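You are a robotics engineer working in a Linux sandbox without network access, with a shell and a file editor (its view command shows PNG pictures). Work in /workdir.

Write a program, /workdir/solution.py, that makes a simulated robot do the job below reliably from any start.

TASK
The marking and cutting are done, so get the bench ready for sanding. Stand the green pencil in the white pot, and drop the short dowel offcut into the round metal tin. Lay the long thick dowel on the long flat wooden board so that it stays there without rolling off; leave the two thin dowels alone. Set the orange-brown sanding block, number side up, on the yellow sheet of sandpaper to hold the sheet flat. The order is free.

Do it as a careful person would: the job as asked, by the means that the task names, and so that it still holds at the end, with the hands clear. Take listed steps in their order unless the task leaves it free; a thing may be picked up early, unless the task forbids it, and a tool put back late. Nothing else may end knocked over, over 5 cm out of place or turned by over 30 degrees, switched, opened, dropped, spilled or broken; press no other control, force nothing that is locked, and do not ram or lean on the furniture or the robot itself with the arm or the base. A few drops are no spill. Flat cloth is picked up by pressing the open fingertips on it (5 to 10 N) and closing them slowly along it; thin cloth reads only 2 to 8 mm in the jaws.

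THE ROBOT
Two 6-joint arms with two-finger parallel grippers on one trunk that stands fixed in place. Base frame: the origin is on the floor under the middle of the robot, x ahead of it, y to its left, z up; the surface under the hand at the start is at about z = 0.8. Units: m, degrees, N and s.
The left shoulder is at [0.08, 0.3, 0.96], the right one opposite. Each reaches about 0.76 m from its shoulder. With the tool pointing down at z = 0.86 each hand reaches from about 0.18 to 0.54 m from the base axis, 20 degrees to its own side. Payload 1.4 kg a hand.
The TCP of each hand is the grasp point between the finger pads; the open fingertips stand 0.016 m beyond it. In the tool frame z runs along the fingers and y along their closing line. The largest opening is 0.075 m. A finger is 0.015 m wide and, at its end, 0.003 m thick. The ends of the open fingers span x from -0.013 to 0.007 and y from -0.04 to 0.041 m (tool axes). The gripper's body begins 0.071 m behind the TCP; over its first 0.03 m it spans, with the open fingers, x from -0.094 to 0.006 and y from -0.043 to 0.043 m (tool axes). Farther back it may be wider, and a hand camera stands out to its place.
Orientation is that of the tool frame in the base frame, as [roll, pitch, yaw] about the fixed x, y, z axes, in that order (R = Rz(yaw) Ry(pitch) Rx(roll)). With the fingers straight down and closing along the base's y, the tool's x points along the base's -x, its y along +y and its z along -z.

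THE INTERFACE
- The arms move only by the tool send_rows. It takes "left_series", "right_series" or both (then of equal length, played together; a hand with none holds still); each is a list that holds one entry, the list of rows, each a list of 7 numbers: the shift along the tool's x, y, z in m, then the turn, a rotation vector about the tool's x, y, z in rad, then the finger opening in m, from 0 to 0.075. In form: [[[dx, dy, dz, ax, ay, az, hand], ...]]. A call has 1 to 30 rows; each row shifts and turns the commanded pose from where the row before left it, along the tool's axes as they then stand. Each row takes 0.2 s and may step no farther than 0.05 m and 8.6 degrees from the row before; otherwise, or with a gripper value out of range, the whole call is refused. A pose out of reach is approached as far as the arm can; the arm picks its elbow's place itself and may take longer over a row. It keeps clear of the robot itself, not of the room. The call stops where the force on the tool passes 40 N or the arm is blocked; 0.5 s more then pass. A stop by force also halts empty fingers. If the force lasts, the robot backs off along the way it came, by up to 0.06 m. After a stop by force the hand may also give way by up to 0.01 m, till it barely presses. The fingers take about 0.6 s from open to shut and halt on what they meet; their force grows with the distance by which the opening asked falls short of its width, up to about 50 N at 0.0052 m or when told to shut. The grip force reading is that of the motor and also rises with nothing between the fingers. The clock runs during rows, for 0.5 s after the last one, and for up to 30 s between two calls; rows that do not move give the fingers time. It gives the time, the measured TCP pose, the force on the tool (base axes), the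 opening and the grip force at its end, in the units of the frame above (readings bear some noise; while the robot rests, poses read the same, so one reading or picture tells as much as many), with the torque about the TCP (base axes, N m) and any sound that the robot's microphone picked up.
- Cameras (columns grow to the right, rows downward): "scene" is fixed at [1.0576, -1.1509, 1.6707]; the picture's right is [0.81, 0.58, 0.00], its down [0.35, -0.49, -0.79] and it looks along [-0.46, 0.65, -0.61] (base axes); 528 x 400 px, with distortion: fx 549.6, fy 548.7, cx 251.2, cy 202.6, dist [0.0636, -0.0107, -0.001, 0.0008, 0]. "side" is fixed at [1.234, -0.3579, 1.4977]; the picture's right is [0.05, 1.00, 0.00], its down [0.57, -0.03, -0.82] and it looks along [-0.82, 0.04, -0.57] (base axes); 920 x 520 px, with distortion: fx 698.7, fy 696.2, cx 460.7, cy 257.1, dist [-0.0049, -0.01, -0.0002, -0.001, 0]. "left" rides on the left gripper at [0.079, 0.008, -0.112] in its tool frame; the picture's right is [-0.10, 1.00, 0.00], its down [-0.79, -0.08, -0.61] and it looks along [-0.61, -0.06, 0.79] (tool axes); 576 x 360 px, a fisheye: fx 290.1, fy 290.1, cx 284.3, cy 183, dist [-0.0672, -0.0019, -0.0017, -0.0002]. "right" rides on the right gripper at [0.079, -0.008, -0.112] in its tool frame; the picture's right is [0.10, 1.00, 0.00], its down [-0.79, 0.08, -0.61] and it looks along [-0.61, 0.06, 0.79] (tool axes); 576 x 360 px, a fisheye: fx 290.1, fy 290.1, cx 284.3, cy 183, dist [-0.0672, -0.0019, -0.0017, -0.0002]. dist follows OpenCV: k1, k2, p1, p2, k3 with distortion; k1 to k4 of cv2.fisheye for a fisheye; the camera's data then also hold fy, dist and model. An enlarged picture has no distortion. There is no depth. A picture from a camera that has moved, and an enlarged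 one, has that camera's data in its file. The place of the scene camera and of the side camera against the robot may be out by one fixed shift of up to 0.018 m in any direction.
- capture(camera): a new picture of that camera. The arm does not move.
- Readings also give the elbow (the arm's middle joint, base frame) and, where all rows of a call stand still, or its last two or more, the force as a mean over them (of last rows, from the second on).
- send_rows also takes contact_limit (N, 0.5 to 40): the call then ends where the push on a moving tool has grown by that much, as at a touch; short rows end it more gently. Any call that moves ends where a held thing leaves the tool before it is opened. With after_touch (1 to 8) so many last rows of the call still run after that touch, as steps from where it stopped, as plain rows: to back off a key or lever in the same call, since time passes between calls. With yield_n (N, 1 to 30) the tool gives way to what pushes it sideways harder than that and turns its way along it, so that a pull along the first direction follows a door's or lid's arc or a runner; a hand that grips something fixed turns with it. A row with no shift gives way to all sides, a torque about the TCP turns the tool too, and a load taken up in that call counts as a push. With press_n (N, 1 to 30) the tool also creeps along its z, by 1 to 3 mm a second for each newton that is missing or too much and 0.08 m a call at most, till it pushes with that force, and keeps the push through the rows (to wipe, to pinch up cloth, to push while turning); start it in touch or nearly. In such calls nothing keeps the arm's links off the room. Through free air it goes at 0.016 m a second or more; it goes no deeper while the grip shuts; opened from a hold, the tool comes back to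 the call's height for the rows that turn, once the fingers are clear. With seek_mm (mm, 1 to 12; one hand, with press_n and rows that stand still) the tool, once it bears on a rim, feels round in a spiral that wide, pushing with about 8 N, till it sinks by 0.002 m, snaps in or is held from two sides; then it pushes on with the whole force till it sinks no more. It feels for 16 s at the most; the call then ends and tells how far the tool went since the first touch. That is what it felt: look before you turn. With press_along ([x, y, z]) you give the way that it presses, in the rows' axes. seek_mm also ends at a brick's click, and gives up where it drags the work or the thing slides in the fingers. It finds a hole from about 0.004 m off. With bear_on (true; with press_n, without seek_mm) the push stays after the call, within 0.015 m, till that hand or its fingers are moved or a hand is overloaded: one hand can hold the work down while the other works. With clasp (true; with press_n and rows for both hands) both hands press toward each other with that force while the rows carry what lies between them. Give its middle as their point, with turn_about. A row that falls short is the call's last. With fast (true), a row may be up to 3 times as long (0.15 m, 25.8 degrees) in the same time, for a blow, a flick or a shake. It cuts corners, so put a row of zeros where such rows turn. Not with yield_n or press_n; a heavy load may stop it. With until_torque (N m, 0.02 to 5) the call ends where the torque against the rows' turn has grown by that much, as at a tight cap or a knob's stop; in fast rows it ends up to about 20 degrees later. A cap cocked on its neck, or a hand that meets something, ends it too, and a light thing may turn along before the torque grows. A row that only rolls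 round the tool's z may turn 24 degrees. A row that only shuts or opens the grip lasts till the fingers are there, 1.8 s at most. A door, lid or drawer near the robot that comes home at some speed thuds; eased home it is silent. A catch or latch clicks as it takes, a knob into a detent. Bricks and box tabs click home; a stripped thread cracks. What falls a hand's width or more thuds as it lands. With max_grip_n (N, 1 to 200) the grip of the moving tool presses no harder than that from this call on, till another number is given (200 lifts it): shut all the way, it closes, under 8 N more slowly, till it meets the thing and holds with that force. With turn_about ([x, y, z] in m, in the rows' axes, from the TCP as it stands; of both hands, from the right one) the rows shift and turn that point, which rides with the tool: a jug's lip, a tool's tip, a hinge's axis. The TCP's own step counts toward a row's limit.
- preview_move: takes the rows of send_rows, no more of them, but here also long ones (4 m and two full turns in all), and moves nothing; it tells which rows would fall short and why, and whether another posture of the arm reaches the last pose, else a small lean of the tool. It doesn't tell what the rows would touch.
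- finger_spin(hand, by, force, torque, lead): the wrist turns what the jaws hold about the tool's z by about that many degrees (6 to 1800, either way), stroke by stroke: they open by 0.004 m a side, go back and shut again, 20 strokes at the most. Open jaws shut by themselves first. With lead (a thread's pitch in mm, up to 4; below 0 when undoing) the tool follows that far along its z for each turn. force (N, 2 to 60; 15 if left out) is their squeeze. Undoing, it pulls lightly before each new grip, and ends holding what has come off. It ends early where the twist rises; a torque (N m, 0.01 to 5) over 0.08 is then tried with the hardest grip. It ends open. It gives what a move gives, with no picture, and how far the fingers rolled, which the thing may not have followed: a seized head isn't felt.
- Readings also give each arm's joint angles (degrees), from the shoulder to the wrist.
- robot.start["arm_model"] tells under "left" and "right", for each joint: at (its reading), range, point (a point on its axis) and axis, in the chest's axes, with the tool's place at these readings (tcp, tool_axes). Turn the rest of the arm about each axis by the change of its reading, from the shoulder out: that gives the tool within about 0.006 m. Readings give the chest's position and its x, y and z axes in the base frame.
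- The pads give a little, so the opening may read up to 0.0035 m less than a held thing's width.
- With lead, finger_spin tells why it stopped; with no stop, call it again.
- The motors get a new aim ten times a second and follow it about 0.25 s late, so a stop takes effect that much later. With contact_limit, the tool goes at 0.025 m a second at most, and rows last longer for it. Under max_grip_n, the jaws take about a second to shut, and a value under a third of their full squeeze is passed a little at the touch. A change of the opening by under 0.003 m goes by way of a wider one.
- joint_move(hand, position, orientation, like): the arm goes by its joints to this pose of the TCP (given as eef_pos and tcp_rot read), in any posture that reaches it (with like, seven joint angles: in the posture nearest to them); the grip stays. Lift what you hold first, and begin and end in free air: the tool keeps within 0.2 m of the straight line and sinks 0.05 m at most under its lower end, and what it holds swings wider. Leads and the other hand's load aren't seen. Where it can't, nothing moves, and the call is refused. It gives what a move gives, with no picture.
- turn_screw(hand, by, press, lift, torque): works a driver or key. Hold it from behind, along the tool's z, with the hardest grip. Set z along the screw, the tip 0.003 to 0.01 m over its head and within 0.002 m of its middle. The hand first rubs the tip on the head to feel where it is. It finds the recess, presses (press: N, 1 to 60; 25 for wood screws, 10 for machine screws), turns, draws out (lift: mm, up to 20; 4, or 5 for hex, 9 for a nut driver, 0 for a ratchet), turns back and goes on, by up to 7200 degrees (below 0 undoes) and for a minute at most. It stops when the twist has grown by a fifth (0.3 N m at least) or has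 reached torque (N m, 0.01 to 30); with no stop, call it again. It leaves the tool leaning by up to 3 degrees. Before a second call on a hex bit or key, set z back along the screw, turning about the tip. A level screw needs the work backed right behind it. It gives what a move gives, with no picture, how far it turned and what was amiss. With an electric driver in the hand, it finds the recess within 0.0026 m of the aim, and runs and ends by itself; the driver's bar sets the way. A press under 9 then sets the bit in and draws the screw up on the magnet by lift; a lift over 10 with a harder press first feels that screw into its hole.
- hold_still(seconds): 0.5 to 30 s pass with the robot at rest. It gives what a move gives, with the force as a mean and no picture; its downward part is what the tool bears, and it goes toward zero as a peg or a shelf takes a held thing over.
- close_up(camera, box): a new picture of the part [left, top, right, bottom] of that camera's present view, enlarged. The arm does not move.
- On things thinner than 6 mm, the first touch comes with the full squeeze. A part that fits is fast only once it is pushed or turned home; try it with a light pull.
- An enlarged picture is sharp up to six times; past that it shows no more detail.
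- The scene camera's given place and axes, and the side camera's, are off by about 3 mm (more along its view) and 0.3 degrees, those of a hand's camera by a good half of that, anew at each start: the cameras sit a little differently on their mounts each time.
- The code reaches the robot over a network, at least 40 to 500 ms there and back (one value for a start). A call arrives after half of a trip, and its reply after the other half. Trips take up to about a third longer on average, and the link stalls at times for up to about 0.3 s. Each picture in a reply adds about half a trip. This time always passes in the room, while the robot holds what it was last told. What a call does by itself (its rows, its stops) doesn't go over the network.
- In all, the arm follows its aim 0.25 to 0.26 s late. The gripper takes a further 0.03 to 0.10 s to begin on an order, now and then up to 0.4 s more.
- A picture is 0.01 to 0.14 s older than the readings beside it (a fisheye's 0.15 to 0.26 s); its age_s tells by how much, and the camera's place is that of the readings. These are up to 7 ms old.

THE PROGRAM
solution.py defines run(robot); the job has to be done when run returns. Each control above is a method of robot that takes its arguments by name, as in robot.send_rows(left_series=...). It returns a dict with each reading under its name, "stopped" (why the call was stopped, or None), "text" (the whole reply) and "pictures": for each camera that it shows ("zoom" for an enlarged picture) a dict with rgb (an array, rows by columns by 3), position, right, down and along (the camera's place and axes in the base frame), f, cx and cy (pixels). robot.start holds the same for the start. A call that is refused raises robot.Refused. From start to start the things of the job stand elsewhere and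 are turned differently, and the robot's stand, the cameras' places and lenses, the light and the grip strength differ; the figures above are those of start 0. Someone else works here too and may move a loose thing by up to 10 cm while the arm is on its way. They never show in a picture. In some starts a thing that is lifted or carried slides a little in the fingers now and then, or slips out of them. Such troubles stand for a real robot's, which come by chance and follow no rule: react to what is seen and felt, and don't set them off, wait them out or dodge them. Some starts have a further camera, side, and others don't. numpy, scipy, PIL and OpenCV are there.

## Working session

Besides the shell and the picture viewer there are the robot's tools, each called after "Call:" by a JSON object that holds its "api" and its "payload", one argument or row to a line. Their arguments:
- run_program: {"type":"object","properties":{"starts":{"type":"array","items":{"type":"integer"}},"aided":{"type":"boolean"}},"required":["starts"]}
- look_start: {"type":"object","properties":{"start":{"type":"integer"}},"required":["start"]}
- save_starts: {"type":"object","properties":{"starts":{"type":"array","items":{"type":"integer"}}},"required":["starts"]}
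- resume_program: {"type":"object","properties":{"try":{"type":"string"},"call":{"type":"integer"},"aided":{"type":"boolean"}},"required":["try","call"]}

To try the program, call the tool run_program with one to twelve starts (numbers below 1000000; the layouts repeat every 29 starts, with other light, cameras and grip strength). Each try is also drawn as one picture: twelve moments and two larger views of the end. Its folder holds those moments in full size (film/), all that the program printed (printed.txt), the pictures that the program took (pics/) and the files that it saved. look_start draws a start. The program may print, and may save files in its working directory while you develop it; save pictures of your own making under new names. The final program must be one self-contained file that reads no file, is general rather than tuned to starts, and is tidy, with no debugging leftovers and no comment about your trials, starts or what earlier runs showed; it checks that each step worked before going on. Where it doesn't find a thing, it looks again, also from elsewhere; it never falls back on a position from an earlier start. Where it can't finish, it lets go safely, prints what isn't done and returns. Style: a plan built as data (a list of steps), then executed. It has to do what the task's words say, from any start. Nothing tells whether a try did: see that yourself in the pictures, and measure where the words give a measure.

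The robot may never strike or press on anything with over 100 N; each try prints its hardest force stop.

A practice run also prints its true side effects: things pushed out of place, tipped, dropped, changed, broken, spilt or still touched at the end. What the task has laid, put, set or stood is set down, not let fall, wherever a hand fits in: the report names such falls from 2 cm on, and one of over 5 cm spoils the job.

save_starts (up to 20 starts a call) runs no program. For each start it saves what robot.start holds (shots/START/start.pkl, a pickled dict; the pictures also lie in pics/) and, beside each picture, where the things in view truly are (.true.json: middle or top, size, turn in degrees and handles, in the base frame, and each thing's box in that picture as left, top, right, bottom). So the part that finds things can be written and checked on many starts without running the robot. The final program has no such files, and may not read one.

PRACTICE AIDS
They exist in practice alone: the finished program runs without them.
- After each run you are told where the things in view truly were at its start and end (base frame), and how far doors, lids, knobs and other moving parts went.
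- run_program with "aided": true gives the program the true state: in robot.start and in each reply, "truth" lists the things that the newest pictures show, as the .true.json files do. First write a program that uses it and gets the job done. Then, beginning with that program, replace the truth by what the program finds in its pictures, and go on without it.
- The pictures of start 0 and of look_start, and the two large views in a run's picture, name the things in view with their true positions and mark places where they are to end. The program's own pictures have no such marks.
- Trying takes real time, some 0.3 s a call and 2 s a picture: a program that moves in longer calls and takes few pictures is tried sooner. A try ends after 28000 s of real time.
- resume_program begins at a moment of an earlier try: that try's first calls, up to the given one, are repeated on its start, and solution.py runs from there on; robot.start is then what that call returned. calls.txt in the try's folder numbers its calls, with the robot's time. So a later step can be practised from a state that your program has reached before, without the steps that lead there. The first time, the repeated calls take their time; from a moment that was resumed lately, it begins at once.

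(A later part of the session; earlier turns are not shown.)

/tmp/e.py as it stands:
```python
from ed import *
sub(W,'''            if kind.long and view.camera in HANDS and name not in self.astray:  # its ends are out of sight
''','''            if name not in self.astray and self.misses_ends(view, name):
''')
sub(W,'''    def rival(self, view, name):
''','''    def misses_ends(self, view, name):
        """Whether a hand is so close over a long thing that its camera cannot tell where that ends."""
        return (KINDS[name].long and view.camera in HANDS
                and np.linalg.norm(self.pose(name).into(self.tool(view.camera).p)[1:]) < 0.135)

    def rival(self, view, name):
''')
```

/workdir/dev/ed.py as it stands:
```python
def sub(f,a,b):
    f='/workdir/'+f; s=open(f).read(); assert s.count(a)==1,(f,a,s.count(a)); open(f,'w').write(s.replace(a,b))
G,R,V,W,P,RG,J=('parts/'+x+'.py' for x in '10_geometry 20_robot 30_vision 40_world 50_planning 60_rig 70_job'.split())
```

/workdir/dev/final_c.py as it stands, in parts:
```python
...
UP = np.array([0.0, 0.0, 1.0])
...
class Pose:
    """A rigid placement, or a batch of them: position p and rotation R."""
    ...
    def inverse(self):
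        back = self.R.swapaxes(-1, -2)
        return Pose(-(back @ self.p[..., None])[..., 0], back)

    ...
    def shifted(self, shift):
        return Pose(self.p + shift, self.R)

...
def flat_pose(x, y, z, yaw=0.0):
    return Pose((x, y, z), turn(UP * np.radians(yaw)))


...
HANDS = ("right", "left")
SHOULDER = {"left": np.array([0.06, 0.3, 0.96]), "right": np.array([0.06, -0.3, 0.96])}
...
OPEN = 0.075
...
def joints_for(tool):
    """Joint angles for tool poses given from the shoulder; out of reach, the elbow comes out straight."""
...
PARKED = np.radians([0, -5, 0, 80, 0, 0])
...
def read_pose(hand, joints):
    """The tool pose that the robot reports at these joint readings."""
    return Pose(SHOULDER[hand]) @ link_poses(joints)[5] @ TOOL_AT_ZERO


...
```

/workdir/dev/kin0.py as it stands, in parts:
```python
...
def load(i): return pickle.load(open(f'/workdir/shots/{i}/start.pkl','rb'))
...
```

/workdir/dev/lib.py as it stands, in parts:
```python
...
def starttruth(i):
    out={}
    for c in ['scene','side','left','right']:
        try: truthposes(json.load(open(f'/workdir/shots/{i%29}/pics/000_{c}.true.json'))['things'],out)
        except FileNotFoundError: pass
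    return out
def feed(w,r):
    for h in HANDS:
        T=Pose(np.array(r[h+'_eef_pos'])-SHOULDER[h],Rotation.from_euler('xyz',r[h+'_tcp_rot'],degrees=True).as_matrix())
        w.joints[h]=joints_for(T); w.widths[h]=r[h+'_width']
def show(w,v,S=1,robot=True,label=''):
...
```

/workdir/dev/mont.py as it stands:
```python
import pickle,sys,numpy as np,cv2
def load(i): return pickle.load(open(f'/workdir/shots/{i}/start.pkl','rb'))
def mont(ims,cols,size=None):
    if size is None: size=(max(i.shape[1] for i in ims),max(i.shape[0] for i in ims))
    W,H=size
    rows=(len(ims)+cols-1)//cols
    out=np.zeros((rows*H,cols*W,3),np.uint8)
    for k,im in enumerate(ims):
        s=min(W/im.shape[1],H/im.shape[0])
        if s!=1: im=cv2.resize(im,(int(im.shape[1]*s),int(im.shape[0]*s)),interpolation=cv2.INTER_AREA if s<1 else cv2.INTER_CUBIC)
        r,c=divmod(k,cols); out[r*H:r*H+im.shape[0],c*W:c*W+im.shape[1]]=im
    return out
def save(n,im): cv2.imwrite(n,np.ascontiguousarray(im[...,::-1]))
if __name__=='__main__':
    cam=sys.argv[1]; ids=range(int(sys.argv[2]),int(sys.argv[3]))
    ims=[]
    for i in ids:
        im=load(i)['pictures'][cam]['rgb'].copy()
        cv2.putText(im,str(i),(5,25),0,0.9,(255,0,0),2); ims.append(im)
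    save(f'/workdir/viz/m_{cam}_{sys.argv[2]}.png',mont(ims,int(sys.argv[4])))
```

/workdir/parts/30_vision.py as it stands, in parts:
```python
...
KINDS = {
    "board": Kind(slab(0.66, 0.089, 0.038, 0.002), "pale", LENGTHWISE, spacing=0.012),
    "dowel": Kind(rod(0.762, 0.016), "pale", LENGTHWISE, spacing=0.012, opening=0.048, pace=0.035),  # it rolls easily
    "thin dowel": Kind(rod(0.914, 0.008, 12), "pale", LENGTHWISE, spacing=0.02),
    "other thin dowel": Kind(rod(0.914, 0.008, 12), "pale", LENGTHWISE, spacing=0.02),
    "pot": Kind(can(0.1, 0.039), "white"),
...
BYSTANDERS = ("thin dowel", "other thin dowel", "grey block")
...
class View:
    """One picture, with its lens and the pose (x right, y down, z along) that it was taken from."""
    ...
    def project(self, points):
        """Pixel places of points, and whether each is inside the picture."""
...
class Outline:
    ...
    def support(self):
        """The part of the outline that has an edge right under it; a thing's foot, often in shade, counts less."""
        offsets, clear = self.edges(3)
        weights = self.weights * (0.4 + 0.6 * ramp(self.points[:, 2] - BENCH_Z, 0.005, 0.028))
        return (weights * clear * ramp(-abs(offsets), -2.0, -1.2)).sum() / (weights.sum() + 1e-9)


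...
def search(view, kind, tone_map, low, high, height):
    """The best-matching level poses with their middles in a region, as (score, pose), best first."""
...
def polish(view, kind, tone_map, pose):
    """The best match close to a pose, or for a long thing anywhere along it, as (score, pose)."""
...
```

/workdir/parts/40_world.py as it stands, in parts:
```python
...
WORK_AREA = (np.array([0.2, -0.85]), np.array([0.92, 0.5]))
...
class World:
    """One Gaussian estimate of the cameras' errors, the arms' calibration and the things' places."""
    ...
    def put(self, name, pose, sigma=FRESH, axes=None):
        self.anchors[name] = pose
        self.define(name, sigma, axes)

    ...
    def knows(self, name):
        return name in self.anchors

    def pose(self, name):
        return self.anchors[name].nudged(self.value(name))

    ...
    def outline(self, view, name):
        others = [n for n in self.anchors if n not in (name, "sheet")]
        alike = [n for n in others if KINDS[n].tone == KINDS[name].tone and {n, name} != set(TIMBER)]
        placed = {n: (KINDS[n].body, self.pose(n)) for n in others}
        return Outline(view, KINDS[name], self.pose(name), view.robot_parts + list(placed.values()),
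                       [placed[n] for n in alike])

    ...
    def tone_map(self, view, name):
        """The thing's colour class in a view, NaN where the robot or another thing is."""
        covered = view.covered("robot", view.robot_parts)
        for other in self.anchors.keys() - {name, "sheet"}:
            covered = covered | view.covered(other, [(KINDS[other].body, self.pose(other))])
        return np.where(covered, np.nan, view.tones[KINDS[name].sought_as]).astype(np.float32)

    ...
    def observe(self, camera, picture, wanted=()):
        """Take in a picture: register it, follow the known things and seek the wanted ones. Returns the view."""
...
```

```bash
cd /workdir && ls dev parts; cat dev/build.sh; cat dev/e.py; ls runs/047_start386 runs/047_start386/pics | head -80
```

```text
dev:
V.pkl
a.txt
b.txt
build.sh
cam0.py
col0.pkl
col0.py
core0.py
debug.py
e.py
ed.py
err0.pkl
err0.py
err1.py
err2.py
err3.py
exhead.py
exp_dow.py
exp_dow2.py
exp_lag.py
exp_release.py
exp_set.py
exp_set2.py
exp_set3.py
exp_set4.py
final_a.py
final_b.py
final_c.py
fp.txt
fr0.py
fr1.py
fr2.py
hack_back.py
kin.py
kin0.py
lib.py
mc1.txt
mc2.txt
mont.py
n1.txt
pm.py
pnp.pkl
pnp.py
reach.py
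s1.txt
s2.txt
sh.sh
t_a.py
t_ax.py
t_b.py
t_bl.py
t_c.py
t_cal.py
t_cl.py
t_clasp.py
t_d.py
t_dl.py
t_drop.py
t_e.py
t_f.py
t_find.py
t_fp.py
t_g.py
t_h.py
t_held.py
t_l.py
t_lag.py
t_log.py
t_m.py
t_mc.py
t_mc2.py
t_ms.py
t_on.py
t_on2.py
t_over.py
t_plan.py
t_push.py
t_r.py
t_r2.py
t_reg.py
t_rel.py
t_rows.py
t_s2.py
t_set2.py
t_sheet.py
t_skew.py
t_sl.py
t_slip.py
t_survey.py
t_sv2.py
t_sw.py
t_tape.py
t_tmp.py
t_warm.py
tab.py
tr.py
vv.py
warm.pkl

parts:
10_geometry.py
20_robot.py
30_vision.py
40_world.py
50_planning.py
60_rig.py
70_job.py
#!/bin/bash
cd /workdir; cat parts/*.py > solution.py
[ "$1" != final ] && cat dev/debug.py >> solution.py
python3 -c "import ast;ast.parse(open('/workdir/solution.py').read())"; wc -l solution.py
from ed import *
sub(J,'''    mistaken = take_stock(rig, itertools.chain(rig.fixed_cameras, tour(rig, reversed(HANDS))))
    if mistaken & {"board", "dowel"}:  # an edge of the one passes for the other
        mistaken |= {"board", "dowel"}
    if mistaken:
        for name in mistaken:
            world.forget(name)
''','''    if not take_stock(rig, itertools.chain(rig.fixed_cameras, tour(rig, reversed(HANDS)))):
        for name in TIMBER:
            world.forget(name)
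''')
sub(J,'''    """Seek everything with these cameras. Returns the things that several of them show not to be where believed."""''',
'''    """Seek everything with these cameras. Returns whether they agree on the timber, which glare can pass for."""''')
sub(J,'''for name in view.doubted - view.seen - set(BYSTANDERS)]''','''for name in TIMBER if name in view.doubted - view.seen]''')
sub(J,'''    return {name for name in standing if standing.count(name) > 1}
''','''    return all(standing.count(name) < 2 for name in TIMBER)
''')
sub(V,'''BYSTANDERS = (''','''TIMBER = ("board", "dowel")
BYSTANDERS = (''')
sub(W,'''            area = NEAR_AREA if kind.long and name not in BYSTANDERS else WORK_AREA
            found = search(view, kind, tone_map, *area, kind.rest)
''','''            found = search(view, kind, tone_map, *(NEAR_AREA if name in TIMBER else WORK_AREA), kind.rest)
''')
sub(W,'''  # where the hands can work with a long thing''','''  # where the hands can work with the timber''')
sub(W,'''{n, name} != {"dowel", "board"}''','''{n, name} != set(TIMBER)''')
runs/047_start386:
calls.txt
film
film.png
pics
printed.txt
solution.py

runs/047_start386/pics:
000_left.json
000_left.png
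000_right.json
000_right.png
000_scene.json
000_scene.png
000_side.json
000_side.png
006_scene.json
006_scene.png
007_side.json
007_side.png
011_left.json
011_left.png
014_left.json
014_left.png
018_right.json
018_right.png
021_right.json
021_right.png
024_right.json
024_right.png
027_scene.json
027_scene.png
031_right.json
031_right.png
032_scene.json
032_scene.png
034_right.json
034_right.png
035_scene.json
035_scene.png
037_right.json
037_right.png
038_scene.json
038_scene.png
047_right.json
047_right.png
051_right.json
051_right.png
052_scene.json
052_scene.png
055_right.json
055_right.png
064_right.json
064_right.png
068_scene.json
068_scene.png
070_scene.json
070_scene.png
071_scene.json
071_scene.png
075_right.json
075_right.png
077_right.json
077_right.png
080_right.json
080_right.png
081_scene.json
081_scene.png
087_scene.json
087_scene.png
088_scene.json
088_scene.png
089_scene.json
089_scene.png
090_scene.json
090_scene.png
091_side.json
091_side.png
095_right.json
```

```bash
cd /workdir && cat dev/t_sv2.py; echo ------; cat dev/debug.py; echo ------; cat dev/ed.py; echo -----; head -c 1500 runs/047_start386/calls.txt; echo; cat runs/047_start386/pics/018_right.json; nproc
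```

```text
# replay surveys from the runs' own pictures: t_sv2.py PART NPARTS [starts|all] [noside] [weak]
from lib import *
import types,os
part,nparts=int(sys.argv[1]),int(sys.argv[2]); opts=sys.argv[3:]
if 'weak' in opts:
    import lib; lib.NEAR_AREA=WORK_AREA; exec('def search('+open('/workdir/parts_v10/30_vision.py').read().split('\ndef search(')[1].split('def polish')[0],lib.__dict__)
L=pickle.load(open('/workdir/runs/045_start357/log.pkl','rb')); w=World(); feed(w,L[0][2])
MOUNT={h:read_pose(h,w.joints[h]).inverse()@View(h,L[0][2]['pictures'][h]).told for h in HANDS}
runs={}
for d in sorted(glob.glob('/workdir/runs/0*')):
    fs=[f for f in sorted(glob.glob(d+'/pics/*.json')) if not os.path.basename(f).startswith('000')][:7]
    cams=[f.split('_')[-1][:-5] for f in fs]
    if cams[1:2]!=['side']: fs,cams=fs[:6],cams[:6]
    if cams[:1]==['scene'] and cams[-5:]==['left']*2+['right']*3 and int(d.split('/')[-1][:3])>=10: runs[int(d.split('start')[1])]=list(zip(cams,fs))
want=[int(x) for x in opts if x.isdigit()] or sorted(runs)
for i in want[part::nparts]:
    shots=[s for s in runs[i] if not(s[0]=='side' and 'noside' in opts)]; w=World(); t=time.time(); ims=[]; o=''
    def look(shot,wanted):
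        global o
        c,f=shot; pic=json.load(open(f)); pic['rgb']=cv2.imread(f[:-5]+'.png')[...,::-1].copy()
        for h in HANDS: w.joints[h]=PARKED; w.widths[h]=OPEN
        if c in HANDS: T=View(c,pic).told@MOUNT[c].inverse(); w.joints[c]=joints_for(Pose(T.p-SHOULDER[c],T.R))
        P={k:w.pose(k) for k in w.anchors}; v=w.observe(c,pic,[k for k in wanted if c not in HANDS or k not in BYSTANDERS])
        o+=''.join(f' {c[:2]}:{k}:{apart(k,P[k],w.pose(k))*1e3:.0f}' for k in w.anchors if k in P and 'thin' not in k and k!='grey block' and apart(k,P[k],w.pose(k))>.05)
        if 'say' in opts: print(c,{k:[(np.round(p.p[:2]*1e3).astype(int).tolist(),round(m,2)) for p,m in w.sightings[k][-1]] for k in ('offcut',) if w.sightings[k]},v.doubted-v.seen,'astray',w.astray)
        if len(want)<6: ims.append(show(w,v,robot=False,label=f'{i} {c}'))
        return v
    rig=types.SimpleNamespace(world=w,look=look); m=set() if take_stock(rig,shots) else set(TIMBER)
    if m:
        o+=f' AGAIN{sorted(m)}'
        for k in m|({'board','dowel'} if m&{'board','dowel'} else set()): w.forget(k)
        take_stock(rig,[s for c in ('right','left','scene','side') for s in shots if s[0]==c])
    e=errs(w,{k:v for k,v in starttruth(i).items() if 'thin' not in k and k!='grey block'})
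    print(i,len(shots),f'{time.time()-t:.0f}s',e if '!!!' in e or 'MISS' in e else 'ok',o,flush=True)
    if ims: save(f'/workdir/viz/s{i}.png',mont(ims,3,(480,300)))
------


# ---- development wrapper (not part of the final program)
import pickle as _pickle, time as _time, traceback as _tb
np.set_printoptions(precision=1, suppress=True, linewidth=220)
_NAMES={'pencil':'pencil','pen pot':'pot','dowel end':'offcut','scrap tin':'tin','thick four-spot dowel':'dowel','backer board':'board','coarse sanding block':'block','sandpaper sheet':'sheet'}
_LOG=[];_T=[0];_N=[0]
class _Spy:
    def __init__(s,robot): s._r=robot; s.start=robot.start; s.Refused=robot.Refused; _LOG.append(('start',{},robot.start))
    def __getattr__(s,n):
        f=getattr(s._r,n)
        def g(**k):
            r=f(**k); _N[0]+=1; _LOG.append((n,k,dict(r))); _T[0]=r.get('t',_T[0])
            if r.get('stopped'): print(f'#{_N[0]} STOPPED',r['stopped'])
            for key in r:
                if 'sound' in key or 'reach' in key or 'heard' in key: print(f'#{_N[0]} NOTE',key,r[key])
            return r
        return g
def _show(w,v,label):
    im=v.rgb.copy()
    for n in w.anchors:
        o=w.outline(v,n); off,cl=o.edges(3); g=(cl>.5)&(abs(off)<1.6)
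        for uv,col in((o.pixels[g],(0,255,255)),(o.pixels[~g],(255,0,0))):
            for q in uv: cv2.circle(im,tuple((q*16).astype(int)),10,col,-1,cv2.LINE_AA,4)
    cv2.putText(im,label,(5,22),0,.7,(255,255,0),2); return im
def _deco(w,v,P0):
    O={n:w.outline(v,n) for n in w.anchors}; v.share={n:o.share for n,o in O.items()}; v.support={n:o.support() for n,o in O.items()}
    v.moved=[n for n in w.anchors if n not in P0 or apart(n,P0[n],w.pose(n))>.005]
_look=Rig.look
def _dlook(s,camera,*a,**k):
    w=s.world; before=_pickle.dumps((w.mean,w.cov,{n:(p.p,p.R) for n,p in w.anchors.items()},dict(w.joints),dict(w.widths),dict(w.bench_shades),{},{h:l and (l[0],l[1].p,l[1].R) for h,l in w.loads.items()},set(w.astray),{n:[[(p.p,p.R,m) for p,m in s] for s in S] for n,S in w.sightings.items()},1))
    P0={n:w.pose(n) for n in w.anchors}; t=_time.process_time(); v=_look(s,camera,*a,**k)
    _deco(w,v,P0)
    for n in v.moved:
        if n in P0 and _N[0]>20 and apart(n,P0[n],w.pose(n))>.012: print(f'#{_N[0]} JUMP {camera} {n} {apart(n,P0[n],w.pose(n))*1e3:.0f}',w.holder(n) or '')
    _LOG.append(('look',dict(camera=camera,args=a,call=_N[0]),before))
    o=f'#{_N[0]} t{_T[0]:.0f} {camera} {_time.process_time()-t:.1f}s '+''.join(str(min(9,int(v.support[n]*10))) if v.share.get(n,0)>.1 else '-' for n in KINDS)+f' moved {v.moved}'
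    T={_NAMES[t['name']]:np.array(t['centre']) for t in _LOG[-2][2].get('truth',[]) if t['name'] in _NAMES}
    d={n:(w.pose(n).p-T[n])*1e3 for n in T if w.knows(n)}
    if len(d)>=5 or not hasattr(s,'_off'): s._off=np.median(list(d.values()),0)*(1,1,0) if d else np.zeros(3)
    o+=''.join(f' {n}{e-s._off}' for n,e in d.items() if np.linalg.norm(e-s._off)>5)
    for h,l in w.loads.items():
        if l: g=l[1].inverse(); o+=f' | {l[0]} in hand {g.p*1e3} ax {np.degrees(np.arctan2(g.R[2,0],abs(g.R[0,0]))):.0f} w {w.widths[h]*1e3:.1f}'
    print(o,v.doubted-v.seen or ''); cv2.imwrite(f'v{_N[0]:03d}.jpg',_show(w,v,f'{_N[0]} {camera}')[...,::-1]); return v
Rig.look=_dlook
_FIRST=[];_glide=Rig.glide
def _dglide(s,hand,*a,**k): _glide(s,hand,*a,**k); _FIRST.append(s.world.tool(hand).p)
Rig.glide=_dglide
_travel=Rig.travel
def _dtravel(s,hand,goal):
    _travel(s,hand,goal); print(f'#{_N[0]} travel {hand} to {s.world.tool(hand,goal).p*1e3} err {(s.world.tool(hand).p-s.world.tool(hand,goal).p)*1e3}')
Rig.travel=_dtravel
_settle=Rig.settle
def _dsettle(s,hand,tool,*a,**k):
    _FIRST.clear(); n=_N[0]; m=_settle(s,hand,tool,*a,**k); r=_LOG[-1][2]
    print(f'#{_N[0]} settle x{_N[0]-n} to {tool.p*1e3} err {(s.world.tool(hand).p-tool.p)*1e3} first {(_FIRST[0]-tool.p)*1e3} lead {(read_pose(hand,s.aims[hand]).p-read_pose(hand,s.world.joints[hand]).p)*1e3} F {np.array(r[hand+"_force"])}'); return m
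Rig.settle=_dsettle
_lower=lower
def lower(rig,hand,tool,back):
    n=_N[0]; _lower(rig,hand,tool,back); print(f'#{_N[0]} lower x{_N[0]-n} err {(rig.world.tool(hand).p-tool.p)*1e3}')
_jaws=Rig.jaws
def _djaws(s,hand,opening,*a,**k):
    p=s.world.tool(hand).p; n=_N[0]; _jaws(s,hand,opening,*a,**k); r=_LOG[-1][2]
    if n==_N[0]: return
    print(f'#{_N[0]} jaws {opening*1e3:.0f} -> {s.world.widths[hand]*1e3:.1f} grip {r[hand+"_grasp_force"]} moved {(s.world.tool(hand).p-p)*1e3}')
Rig.jaws=_djaws
_ci=close_in
def close_in(rig,name,*a,**k):
    r=_ci(rig,name,*a,**k)
    if not r: print(f'{_N[0]} backed off',name)
    return r
_gl=glance
def glance(rig,*a):
    r=_gl(rig,*a)
    if r: print(f'{_N[0]} amiss',r)
    return r
for _nm in ('slide','put_back','find'):
    def _wrap(f,nm):
        def g(rig,*a): print(f'#{_N[0]} {nm}' if nm=='find' else f'{_N[0]} {nm}',[x for x in a if isinstance(x,(str,np.ndarray))]); return f(rig,*a)
        return g
    globals()[_nm]=_wrap(globals()[_nm],_nm)
_pa=World.patch_area
def _dpa(s,v,n,h): a=_pa(s,v,n,h); print(f'#{_N[0]} patch {n} {a*1e6:.0f}'); return a
World.patch_area=_dpa
def _chk(f):
    def g(rig):
        n=_N[0]; r=f(rig); print(('#' if r and _N[0]-n<9 else '')+f'{_N[0]} check {f.__name__} {r} in {_N[0]-n} calls'); return r
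    return g
PLAN=[s._replace(check=_chk(s.check)) for s in PLAN]
_run=run
def run(robot):
    import io,contextlib
    buf=io.StringIO()
    with contextlib.redirect_stdout(buf):
        try: _run(_Spy(robot))
        except Exception: print('TROUBLE CRASH',_tb.format_exc())
    open('trace.txt','w').write(buf.getvalue())
    print('\n'.join(l[:200] for l in buf.getvalue().splitlines() if not l.startswith('#') or 'STOPPED' in l or 'JUMP' in l))
    _pickle.dump(_LOG,open('log.pkl','wb'))
------
def sub(f,a,b):
    f='/workdir/'+f; s=open(f).read(); assert s.count(a)==1,(f,a,s.count(a)); open(f,'w').write(s.replace(a,b))
G,R,V,W,P,RG,J=('parts/'+x+'.py' for x in '10_geometry 20_robot 30_vision 40_world 50_planning 60_rig 70_job'.split())
-----
1 1.9 s send_rows
2 4.0 s send_rows
3 5.8 s send_rows
4 7.9 s send_rows
5 8.1 s capture
6 19.5 s capture
7 29.9 s send_rows
8 30.0 s capture
9 37.3 s send_rows
10 37.4 s capture
11 43.9 s send_rows
12 45.6 s send_rows
13 45.8 s capture
14 53.4 s send_rows
15 53.6 s capture
16 59.6 s send_rows
17 59.8 s capture
18 64.9 s send_rows
19 65.0 s capture
20 68.2 s send_rows
21 73.1 s send_rows
22 73.3 s capture
23 74.4 s capture
24 78.0 s send_rows
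25 78.1 s capture
26 79.2 s capture
27 82.1 s send_rows
28 82.3 s capture
29 83.2 s capture
30 85.6 s send_rows
31 86.7 s send_rows
32 88.2 s send_rows
33 89.7 s send_rows
34 91.6 s send_rows
35 92.7 s send_rows
36 94.5 s send_rows
37 94.7 s capture
38 101.3 s send_rows
39 101.5 s capture
40 102.5 s capture
41 104.8 s send_rows
42 106.1 s send_rows
43 106.3 s capture
44 108.8 s send_rows
45 110.0 s send_rows
46 111.4 s send_rows
47 113.9 s send_rows
48 115.8 s send_rows
49 118.5 s send_rows
50 118.7 s capture
51 124.2 s send_rows
52 126.4 s hold_still
53 126.5 s capture
54 130.9 s hold_still
55 131.1 s capture
56 133.4 s capture
57 137.3 s send_rows
58 141.6 s send_rows
59 141.8 s capture
60 145.6 s send_rows
61 145.8 s capture
62 149.7 s send_rows
63 149.8 s capture
64 151.9 s capture
65 154.5 s send_rows
66 157.0 s send_rows
67 158.1 s send_rows
68 162.3 s send_rows
69 162.4 s capture
70 163.8 s capture
71 165.2 s capture
72 166.6 s capture
73 168.2 s capture
74 171.4 s send_rows
75 176.3 s send_rows
76 176.5 s capture
77 180.1 s send_r
{"position": [0.2842, -0.3074, 1.0978], "right": [-0.0996, 0.995, -0.0135], "down": [0.6943, 0.0792, 0.7152], "along": [0.7127, 0.0619, -0.6988], "f": 290.1, "cx": 284.3, "cy": 183.0, "fy": 290.1, "dist": [-0.0672, -0.0019, -0.0017, -0.0002], "model": "fisheye", "age_s": 0.214}2
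```

View /workdir/runs/047_start386/pics/006_scene.png

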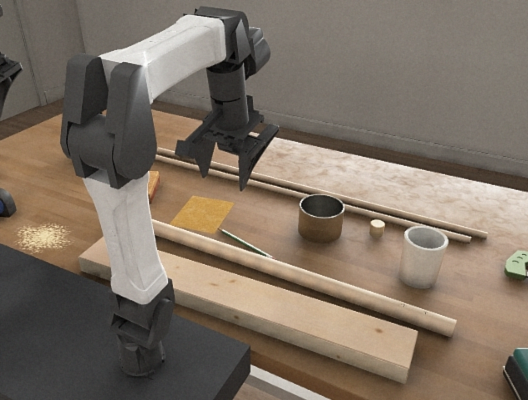

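View /workdir/runs/047_start386/pics/007_side.png

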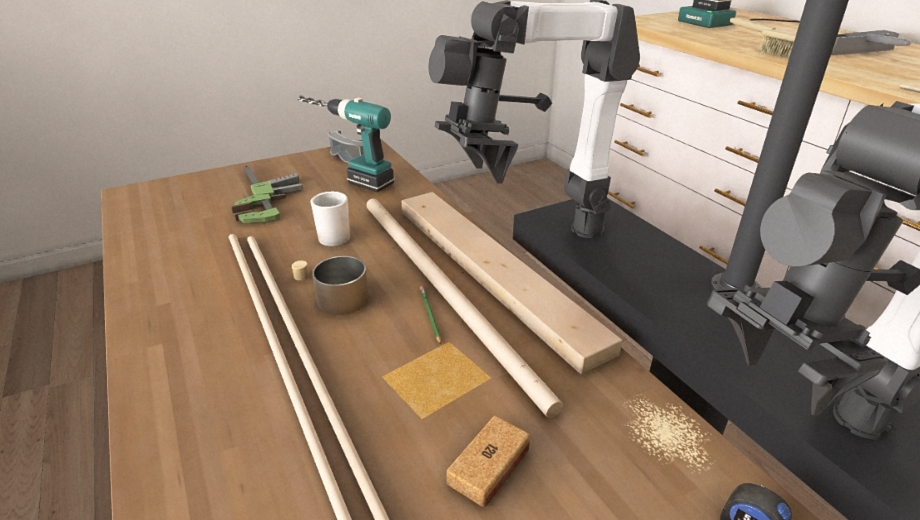

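```bash
cd /workdir/dev && cat lib.py; timeout 400 python3 t_sv2.py 0 1 386 379 say
```

```text
import sys,pickle,json,glob,time
sys.path.insert(0,'/workdir/dev')
for _f in sorted(glob.glob('/workdir/parts/[1-9]*.py')): exec(compile(open(_f).read(),_f,'exec'))
from mont import load,mont,save
np.set_printoptions(precision=1,suppress=True,linewidth=220)
NAMES={'pencil':'pencil','pen pot':'pot','dowel end':'offcut','scrap tin':'tin','thick four-spot dowel':'dowel','backer board':'board','coarse sanding block':'block','sandpaper sheet':'sheet','thin dowel':'thin dowel','fine sanding block':'grey block'}
def truthposes(T,out=None):
    out={} if out is None else out
    for t in T:
        if t['name']=='backer board top': t=dict(name='backer board',centre=[*t['top'][:2],.819],yaw=t['yaw'])
        n=NAMES.get(t['name'])
        if not n: continue
        y=t.get('yaw')
        if y is None: c=np.array(t['own_corners']); y=heading(c[0]-c[3])
        if n=='thin dowel' and n in out and abs(out[n].p[0]-t['centre'][0])>.01: n='other thin dowel'
        out[n]=flat_pose(*t['centre'],y)
    return out
def starttruth(i):
    out={}
    for c in ['scene','side','left','right']:
        try: truthposes(json.load(open(f'/workdir/shots/{i%29}/pics/000_{c}.true.json'))['things'],out)
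        except FileNotFoundError: pass
    return out
def feed(w,r):
    for h in HANDS:
        T=Pose(np.array(r[h+'_eef_pos'])-SHOULDER[h],Rotation.from_euler('xyz',r[h+'_tcp_rot'],degrees=True).as_matrix())
        w.joints[h]=joints_for(T); w.widths[h]=r[h+'_width']
def show(w,v,S=1,robot=True,label=''):
    im=cv2.resize(v.rgb,None,fx=S,fy=S,interpolation=cv2.INTER_CUBIC)
    def dots(uv,col,r=10):
        for q in (uv+.5)*S-.5: cv2.circle(im,tuple((q*16).astype(int)),r,col,-1,cv2.LINE_AA,4)
    for n in w.anchors:
        o=w.outline(v,n); off,cl=o.edges(3); g=(cl>.5)&(abs(off)<1.6); dots(o.pixels[g],(0,255,255)); dots(o.pixels[~g],(255,0,0))
    if robot:
        for s,P in v.robot_parts:
            X,sp,_=silhouette(s,P,v.pose.p); X=(X[:,None]+np.linspace(-.5,.5,12)[:,None]*sp[:,None]).reshape(-1,3); uv,ok=v.project(X); dots(uv[ok],(255,0,255),5)
    cv2.putText(im,label,(5,22),0,.7,(255,255,0),2)
    return im
def errs(w,T):
    names=[n for n in T if w.knows(n) and 'thin' not in n]
    if not names: return 'nothing'
    d={n:w.pose(n).p-T[n].p for n in names}; m=np.median(list(d.values()),0); o=f'off {m[:2]*1e3} '
    for n in T:
        if not w.knows(n): o+=f'[{n} MISSING] '
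        elif n in d:
            e=np.linalg.norm(d[n]-m)*1e3; y=(heading(w.pose(n).R[:,0])-heading(T[n].R[:,0])+90)%180-90 if len(KINDS[n].turns)>1 and n!='offcut' else 0
            o+=f'{n[:3]} {e:.0f}' +(f'/{y:.0f}' if abs(y)>2 else '')+('!!! ' if e>10 or abs(y)>5 else ' ')
    return o
def restore(run,call,apply=True):
    """World right after (or before) the look whose capture was call number `call`."""
    L=pickle.load(open(glob.glob('/workdir/runs/'+run+'*')[0]+'/log.pkl','rb'))
    for k,e in enumerate(L):
        if e[0]=='look' and e[1]['call']==call: break
    else: raise KeyError(call)
    st=pickle.loads(e[2]); w=World()
    w.mean,w.cov,an,w.joints,w.widths,w.bench_shades,w.inside,lo=st[:8]
    w.astray=st[8] if len(st)>8 else set()
    if len(st)>10: w.sightings={n:[[(Pose(p,R),m) for p,R,m in s] for s in S] for n,S in st[9].items()}
    w.anchors={n:Pose(*p) for n,p in an.items()}; w.loads={h:l and (l[0],Pose(l[1],l[2])) for h,l in lo.items()}
    cam=e[1]['camera']; pic=L[k-1][2]['pictures'][cam]
    v=w.observe(cam,pic,*e[1]['args']) if apply else None
    return w,v,pic,e[1],L[k-1][2]
scene {'offcut': [([669, -785], np.float64(1.25))]} set() astray {'block', 'pencil', 'pot', 'grey block', 'other thin dowel', 'sheet', 'offcut', 'thin dowel', 'tin'}
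side {'offcut': [([639, -504], np.float64(1.11))]} set() astray {'block', 'pot', 'grey block', 'offcut', 'tin'}
left {'offcut': []} set() astray {'pot', 'grey block', 'offcut', 'tin'}
left {'offcut': []} set() astray {'pot', 'grey block', 'offcut', 'tin'}
right {'offcut': []} set() astray {'offcut', 'grey block'}
right {'offcut': []} set() astray {'offcut', 'grey block'}
right {'offcut': []} set() astray {'offcut', 'grey block'}
386 7 31s ok  si:offcut:281
scene {'offcut': [([632, -384], np.float64(0.95)), ([693, -736], np.float64(1.07)), ([739, -745], np.float64(1.02))]} set() astray {'block', 'pencil', 'pot', 'grey block', 'sheet', 'offcut', 'tin'}
side {'offcut': [([622, -399], np.float64(1.69))]} set() astray {'block', 'pot', 'grey block', 'offcut'}
left {'offcut': []} set() astray {'offcut', 'pot', 'grey block'}
left {'offcut': []} set() astray {'offcut', 'pot', 'grey block'}
right {'offcut': []} {'other thin dowel'} astray {'offcut', 'grey block'}
right {'offcut': []} set() astray {'offcut', 'grey block'}
right {'offcut': []} set() astray {'offcut', 'grey block'}
379 7 26s ok  si:offcut:352
```

```bash
cd /workdir/dev && cat > t_of.py <<'EOF'
# tone maps round the offcut in recorded survey pictures: t_of.py RUN...
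from lib import *
import types,os
L=pickle.load(open('/workdir/runs/045_start357/log.pkl','rb')); w=World(); feed(w,L[0][2])
MOUNT={h:read_pose(h,w.joints[h]).inverse()@View(h,L[0][2]['pictures'][h]).told for h in HANDS}
ims=[]
for run in sys.argv[1:]:
    d='/workdir/runs/'+run; i=int(run.split('start')[1])
    fs=[f for f in sorted(glob.glob(d+'/pics/*.json')) if not os.path.basename(f).startswith('000')][:7]
    w=World(); T=starttruth(i)['offcut']
    for f in fs:
        c=f.split('_')[-1][:-5]
        pic=json.load(open(f)); pic['rgb']=cv2.imread(f[:-5]+'.png')[...,::-1].copy()
        for h in HANDS: w.joints[h]=PARKED; w.widths[h]=OPEN
        if c in HANDS: X=View(c,pic).told@MOUNT[c].inverse(); w.joints[c]=joints_for(Pose(X.p-SHOULDER[c],X.R))
        v=w.observe(c,pic,[k for k in KINDS if (k in w.astray or KINDS[k].long) and (c not in HANDS or k not in BYSTANDERS)])
        uv,ok=v.project(T.p[None])
        if not ok[0]: continue
        tm=w.tone_map(v,'offcut'); k=KINDS['offcut']
        print(i,c,'cands',[(round(s,2),np.round(p.p[:2]*1e3).astype(int).tolist()) for s,p in search(v,k,tm,*WORK_AREA,k.rest)],'true',round(polish(v,k,tm,flat_pose(*T.p))[0],2),'seen' if 'offcut' in v.seen else '')
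        x,y=uv[0].astype(int); R=60 if c!='scene' else 60
        def crop(a): 
            a=np.pad(a,((200,200),(200,200),(0,0))); return cv2.resize(a[y+200-R:y+200+R,x+200-R:x+200+2*R+(30)],(320,183),interpolation=cv2.INTER_NEAREST)
        g=lambda t:np.where(np.isnan(t)[...,None],np.array([0,0,120]),np.repeat((np.nan_to_num(t)*255)[...,None],3,2)).astype(np.uint8)
        ims+=[crop(v.rgb),crop(show(w,v,robot=False)),crop(g(v.tones['pale'])),crop(g(tm))]
save('/workdir/viz/of.png',mont(ims,4,(320,183)))
EOF
timeout 400 python3 t_of.py 047_start386 047_start379
```

```text
386 scene cands [(np.float64(0.58), [271, 136]), (np.float64(0.54), [662, -784]), (np.float64(0.44), [682, -491]), (np.float64(0.41), [771, -148])] true 0.19 seen
386 side cands [(np.float64(0.54), [648, -511]), (np.float64(0.54), [649, -506]), (np.float64(0.44), [297, 170]), (np.float64(0.33), [287, 153])] true 0.54 seen
386 right cands [(np.float64(0.52), [772, -319]), (np.float64(0.52), [774, -310]), (np.float64(0.46), [765, -375]), (np.float64(0.43), [759, -394])] true 0.0 
386 right cands [(np.float64(0.45), [668, -507]), (np.float64(0.38), [778, -310]), (np.float64(0.37), [830, -623]), (np.float64(0.36), [782, -460])] true 0.29 seen
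379 scene cands [(np.float64(0.5), [631, -387]), (np.float64(0.4), [689, -734]), (np.float64(0.37), [735, -740]), (np.float64(0.2), [791, 215])] true 0.51 seen
379 side cands [(np.float64(0.93), [624, -396]), (np.float64(0.41), [344, 216]), (np.float64(0.4), [347, 216]), (np.float64(0.35), [323, 185])] true 0.92 seen
379 right cands [(np.float64(0.35), [799, -306]), (np.float64(0.3), [796, -366]), (np.float64(0.25), [657, -387]), (np.float64(0.23), [652, -342])] true 0.03 seen
379 right cands [(np.float64(0.37), [828, -475]), (np.float64(0.32), [863, -610]), (np.float64(0.31), [843, -262]), (np.float64(0.23), [868, -561])] true 0.13 
379 right cands [(np.float64(0.45), [320, 173]), (np.float64(0.34), [844, -242]), (np.float64(0.34), [646, -406]), (np.float64(0.34), [830, -172])] true 0.32 seen
```

View /workdir/viz/of.png

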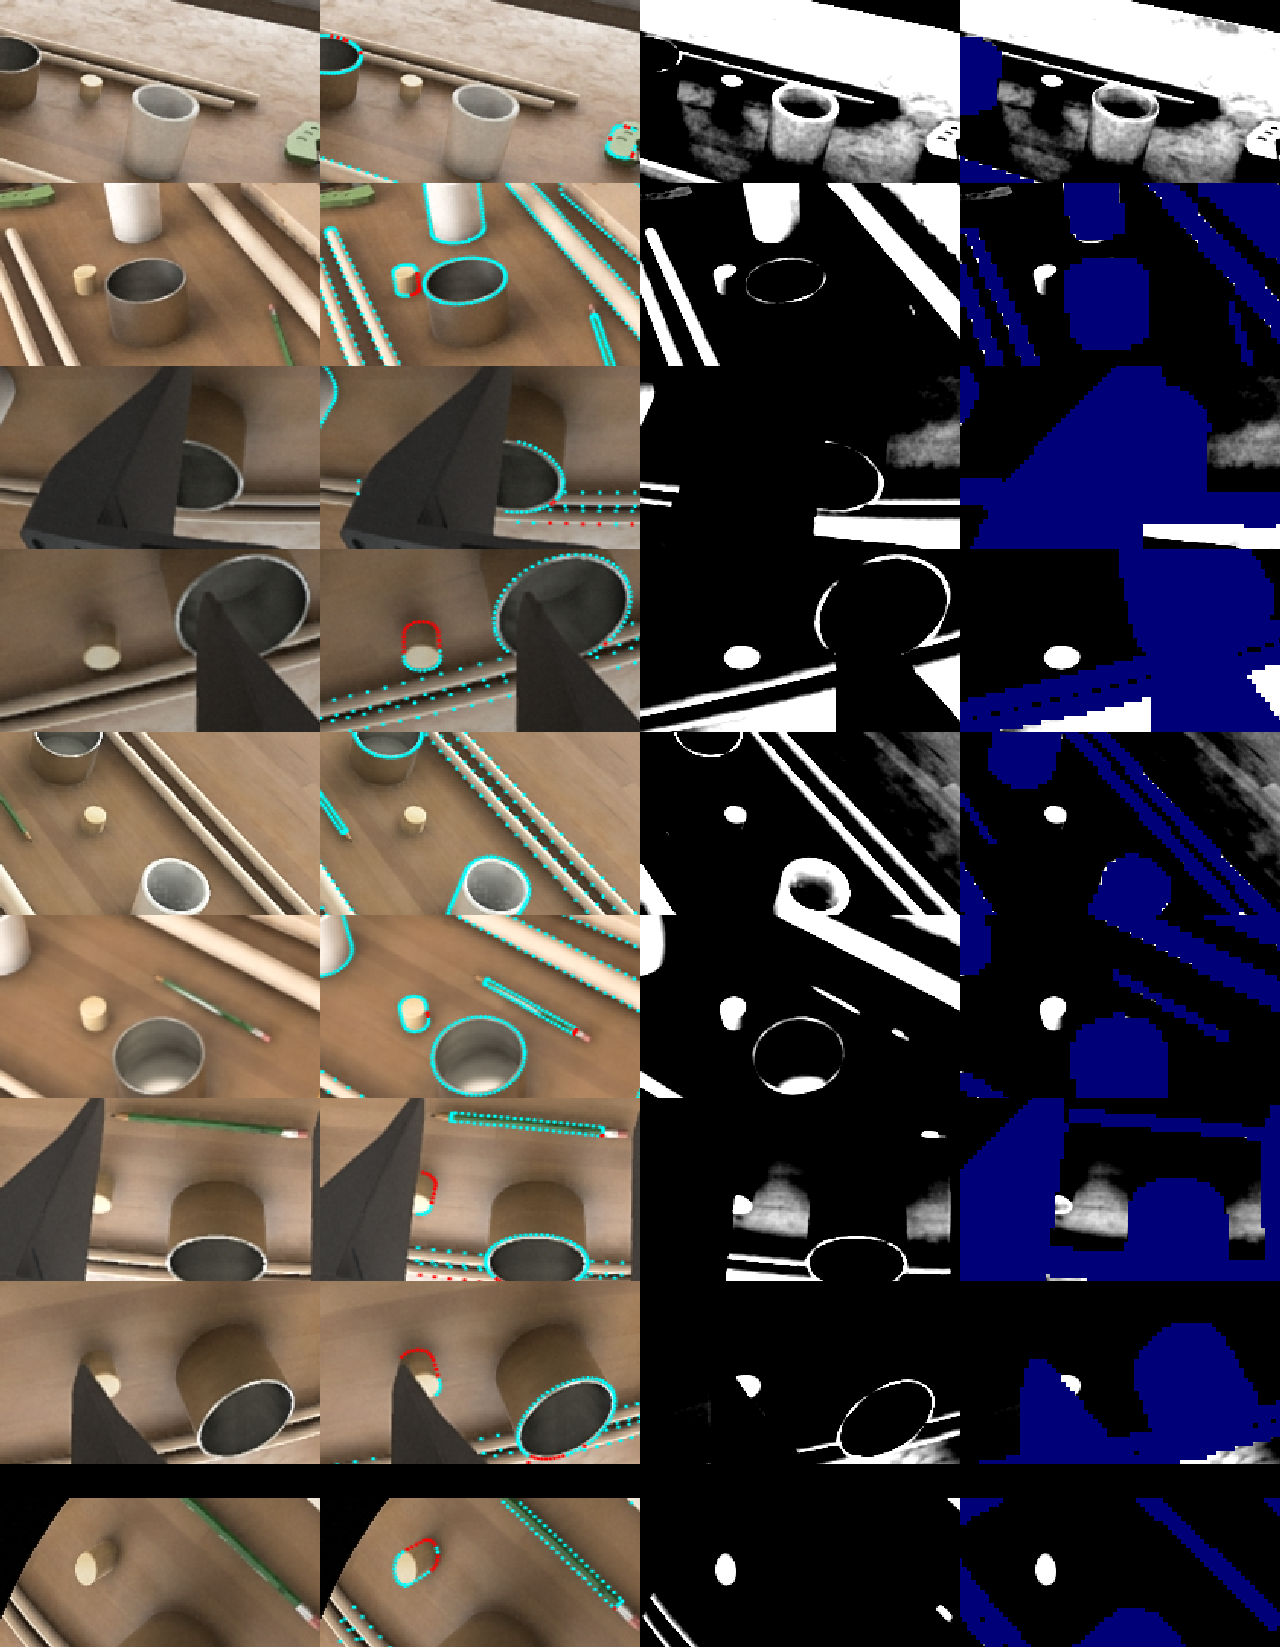

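```bash
cd /workdir/dev && cat > t_of2.py <<'EOF'
# replay all pictures of a run up to a number, following the offcut: t_of2.py RUN LAST FROM
from lib import *
import os
L=pickle.load(open('/workdir/runs/045_start357/log.pkl','rb')); w=World(); feed(w,L[0][2])
MOUNT={h:read_pose(h,w.joints[h]).inverse()@View(h,L[0][2]['pictures'][h]).told for h in HANDS}
run,last,first=sys.argv[1],int(sys.argv[2]),int(sys.argv[3]); d='/workdir/runs/'+run
fs=[f for f in sorted(glob.glob(d+'/pics/*.json')) if not os.path.basename(f).startswith('000')]
w=World(); ims=[]
for k,f in enumerate(fs):
    c=f.split('_')[-1][:-5]; n=int(os.path.basename(f)[:3])
    if k>=7 and not first<=n<=last: continue
    pic=json.load(open(f)); pic['rgb']=cv2.imread(f[:-5]+'.png')[...,::-1].copy()
    for h in HANDS: w.joints[h]=PARKED; w.widths[h]=OPEN
    if c in HANDS: X=View(c,pic).told@MOUNT[c].inverse(); w.joints[c]=joints_for(Pose(X.p-SHOULDER[c],X.R))
    if k>=7 and n==first: w.put('dowel',w.pose('board').shifted(UP*.035))
    v=w.observe(c,pic,[k for k in KINDS if (k in w.astray or KINDS[k].long) and (c not in HANDS or k not in BYSTANDERS)] if k<7 else ['offcut'])
    print(n,c,np.round(w.pose('offcut').p*1e3) if w.knows('offcut') else None,'seen' if 'offcut' in v.seen else '','astray' if 'offcut' in w.astray else '',round(w.outline(v,'offcut').support(),2) if w.knows('offcut') else '',flush=True)
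    if k>=7: ims.append(show(w,v,robot=False,label=f'{n} {c}'))
save('/workdir/viz/of2.png',mont(ims[:12],3,(440,290)))
EOF
timeout 400 python3 t_of2.py 047_start386 95 68; ls ../runs/047_start379/pics | grep png | tr '\n' ' '
```

```text
6 scene [ 660. -781.  815.] seen astray 0.78
7 side [ 646. -501.  815.] seen astray 0.78
11 left [ 645. -501.  815.]  astray 0.0
14 left [ 645. -501.  815.]  astray 0.0
18 right [ 643. -500.  815.]  astray 0.0
21 right [ 643. -501.  815.] seen astray 0.64
24 right [ 642. -501.  815.]  astray 0.0
68 scene [ 642. -501.  815.] seen astray 0.53
70 scene [ 653. -785.  815.] seen  0.76
71 scene [ 653. -785.  815.] seen  0.76
75 right [ 653. -785.  815.]   0.46
77 right [ 653. -785.  815.]   0.0
80 right [ 653. -785.  815.]   0.0
81 scene [ 653. -785.  815.] seen  0.76
87 scene [ 653. -785.  815.] seen  0.76
88 scene [ 653. -785.  815.] seen  0.76
89 scene [ 653. -785.  815.] seen  0.76
90 scene [ 653. -785.  815.] seen  0.76
91 side [ 652. -785.  815.]   0.29
95 right [ 652. -785.  815.]   0.0
000_left.png 000_right.png 000_scene.png 000_side.png 006_scene.png 007_side.png 011_left.png 014_left.png 018_right.png 021_right.png 024_right.png 027_scene.png 031_right.png 032_scene.png 034_right.png 035_scene.png 037_right.png 038_scene.png 048_right.png 057_scene.png 059_scene.png 060_scene.png 064_right.png 065_scene.png 067_right.png 068_scene.png 070_right.png 071_scene.png 080_right.png 083_right.png 084_scene.png 087_right.png 095_right.png 099_scene.png 101_scene.png 102_scene.png 105_right.png 106_scene.png 108_right.png 109_scene.png 114_scene.png 117_right.png 118_scene.png 120_right.png 121_scene.png 126_scene.png 129_right.png 130_scene.png 133_right.png 134_scene.png 139_scene.png 142_right.png 143_scene.png 145_right.png 146_scene.png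 151_scene.png 154_right.png 155_scene.png 157_right.png 158_scene.png 163_scene.png 166_right.png 167_scene.png 169_right.png 170_scene.png 175_scene.png 176_scene.png 179_right.png 181_right.png 182_scene.png 184_right.png 185_scene.png 192_right.png 195_right.png 196_scene.png 200_right.png 208_right.png 211_scene.png 212_scene.png 215_left.png 217_left.png 219_left.png 227_left.png 229_left.png 230_left.png 231_scene.png 232_side.png 234_left.png 235_left.png 236_scene.png 237_side.png 239_left.png 240_left.png 241_scene.png 242_side.png 244_left.png 245_left.png 246_scene.png 247_side.png 250_left.png 257_left.png 261_scene.png 263_scene.png 264_scene.png 265_scene.png 268_right.png 270_right.png 272_right.png 282_right.png 286_right.png 287_scene.png 288_right.png 289_scene.png 290_side.png 292_right.png 293_scene.png 294_right.png 295_scene.png 296_side.png 300_right.png 307_right.png 310_scene.png 312_scene.png 314_scene.png 315_scene.png 317_scene.png 319_scene.png 320_scene.png 321_scene.png 
```

```bash
cd /workdir/dev && timeout 400 python3 t_of2.py 047_start379 134 99
```

```text
6 scene [ 690. -733.  815.] seen astray 0.71
7 side [ 627. -392.  815.] seen astray 0.95
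11 left [ 625. -392.  815.]  astray 0.0
14 left [ 625. -392.  815.]  astray 0.0
18 right [ 625. -393.  815.] seen astray 0.55
21 right [ 624. -394.  815.]  astray 0.43
24 right [ 624. -393.  815.] seen astray 0.72
99 scene [ 624. -393.  815.] seen  0.78
101 scene [ 624. -393.  815.] seen  0.77
102 scene [ 624. -393.  815.] seen  0.77
105 right [ 624. -393.  815.] seen  0.78
106 scene [ 624. -393.  815.] seen  0.81
108 right [ 624. -393.  815.]   0.37
109 scene [ 624. -393.  815.] seen  0.6
114 scene [ 624. -393.  815.] seen  0.78
117 right [ 624. -393.  815.] seen  0.75
118 scene [ 624. -393.  815.] seen  0.81
120 right [ 624. -393.  815.]   0.34
121 scene [ 624. -393.  815.] seen  0.63
126 scene [ 624. -393.  815.] seen  0.77
129 right [ 624. -393.  815.] seen  0.8
130 scene [ 624. -393.  815.] seen  0.8
133 right [ 624. -393.  815.]   0.25
134 scene [ 624. -393.  815.] seen  0.59
```

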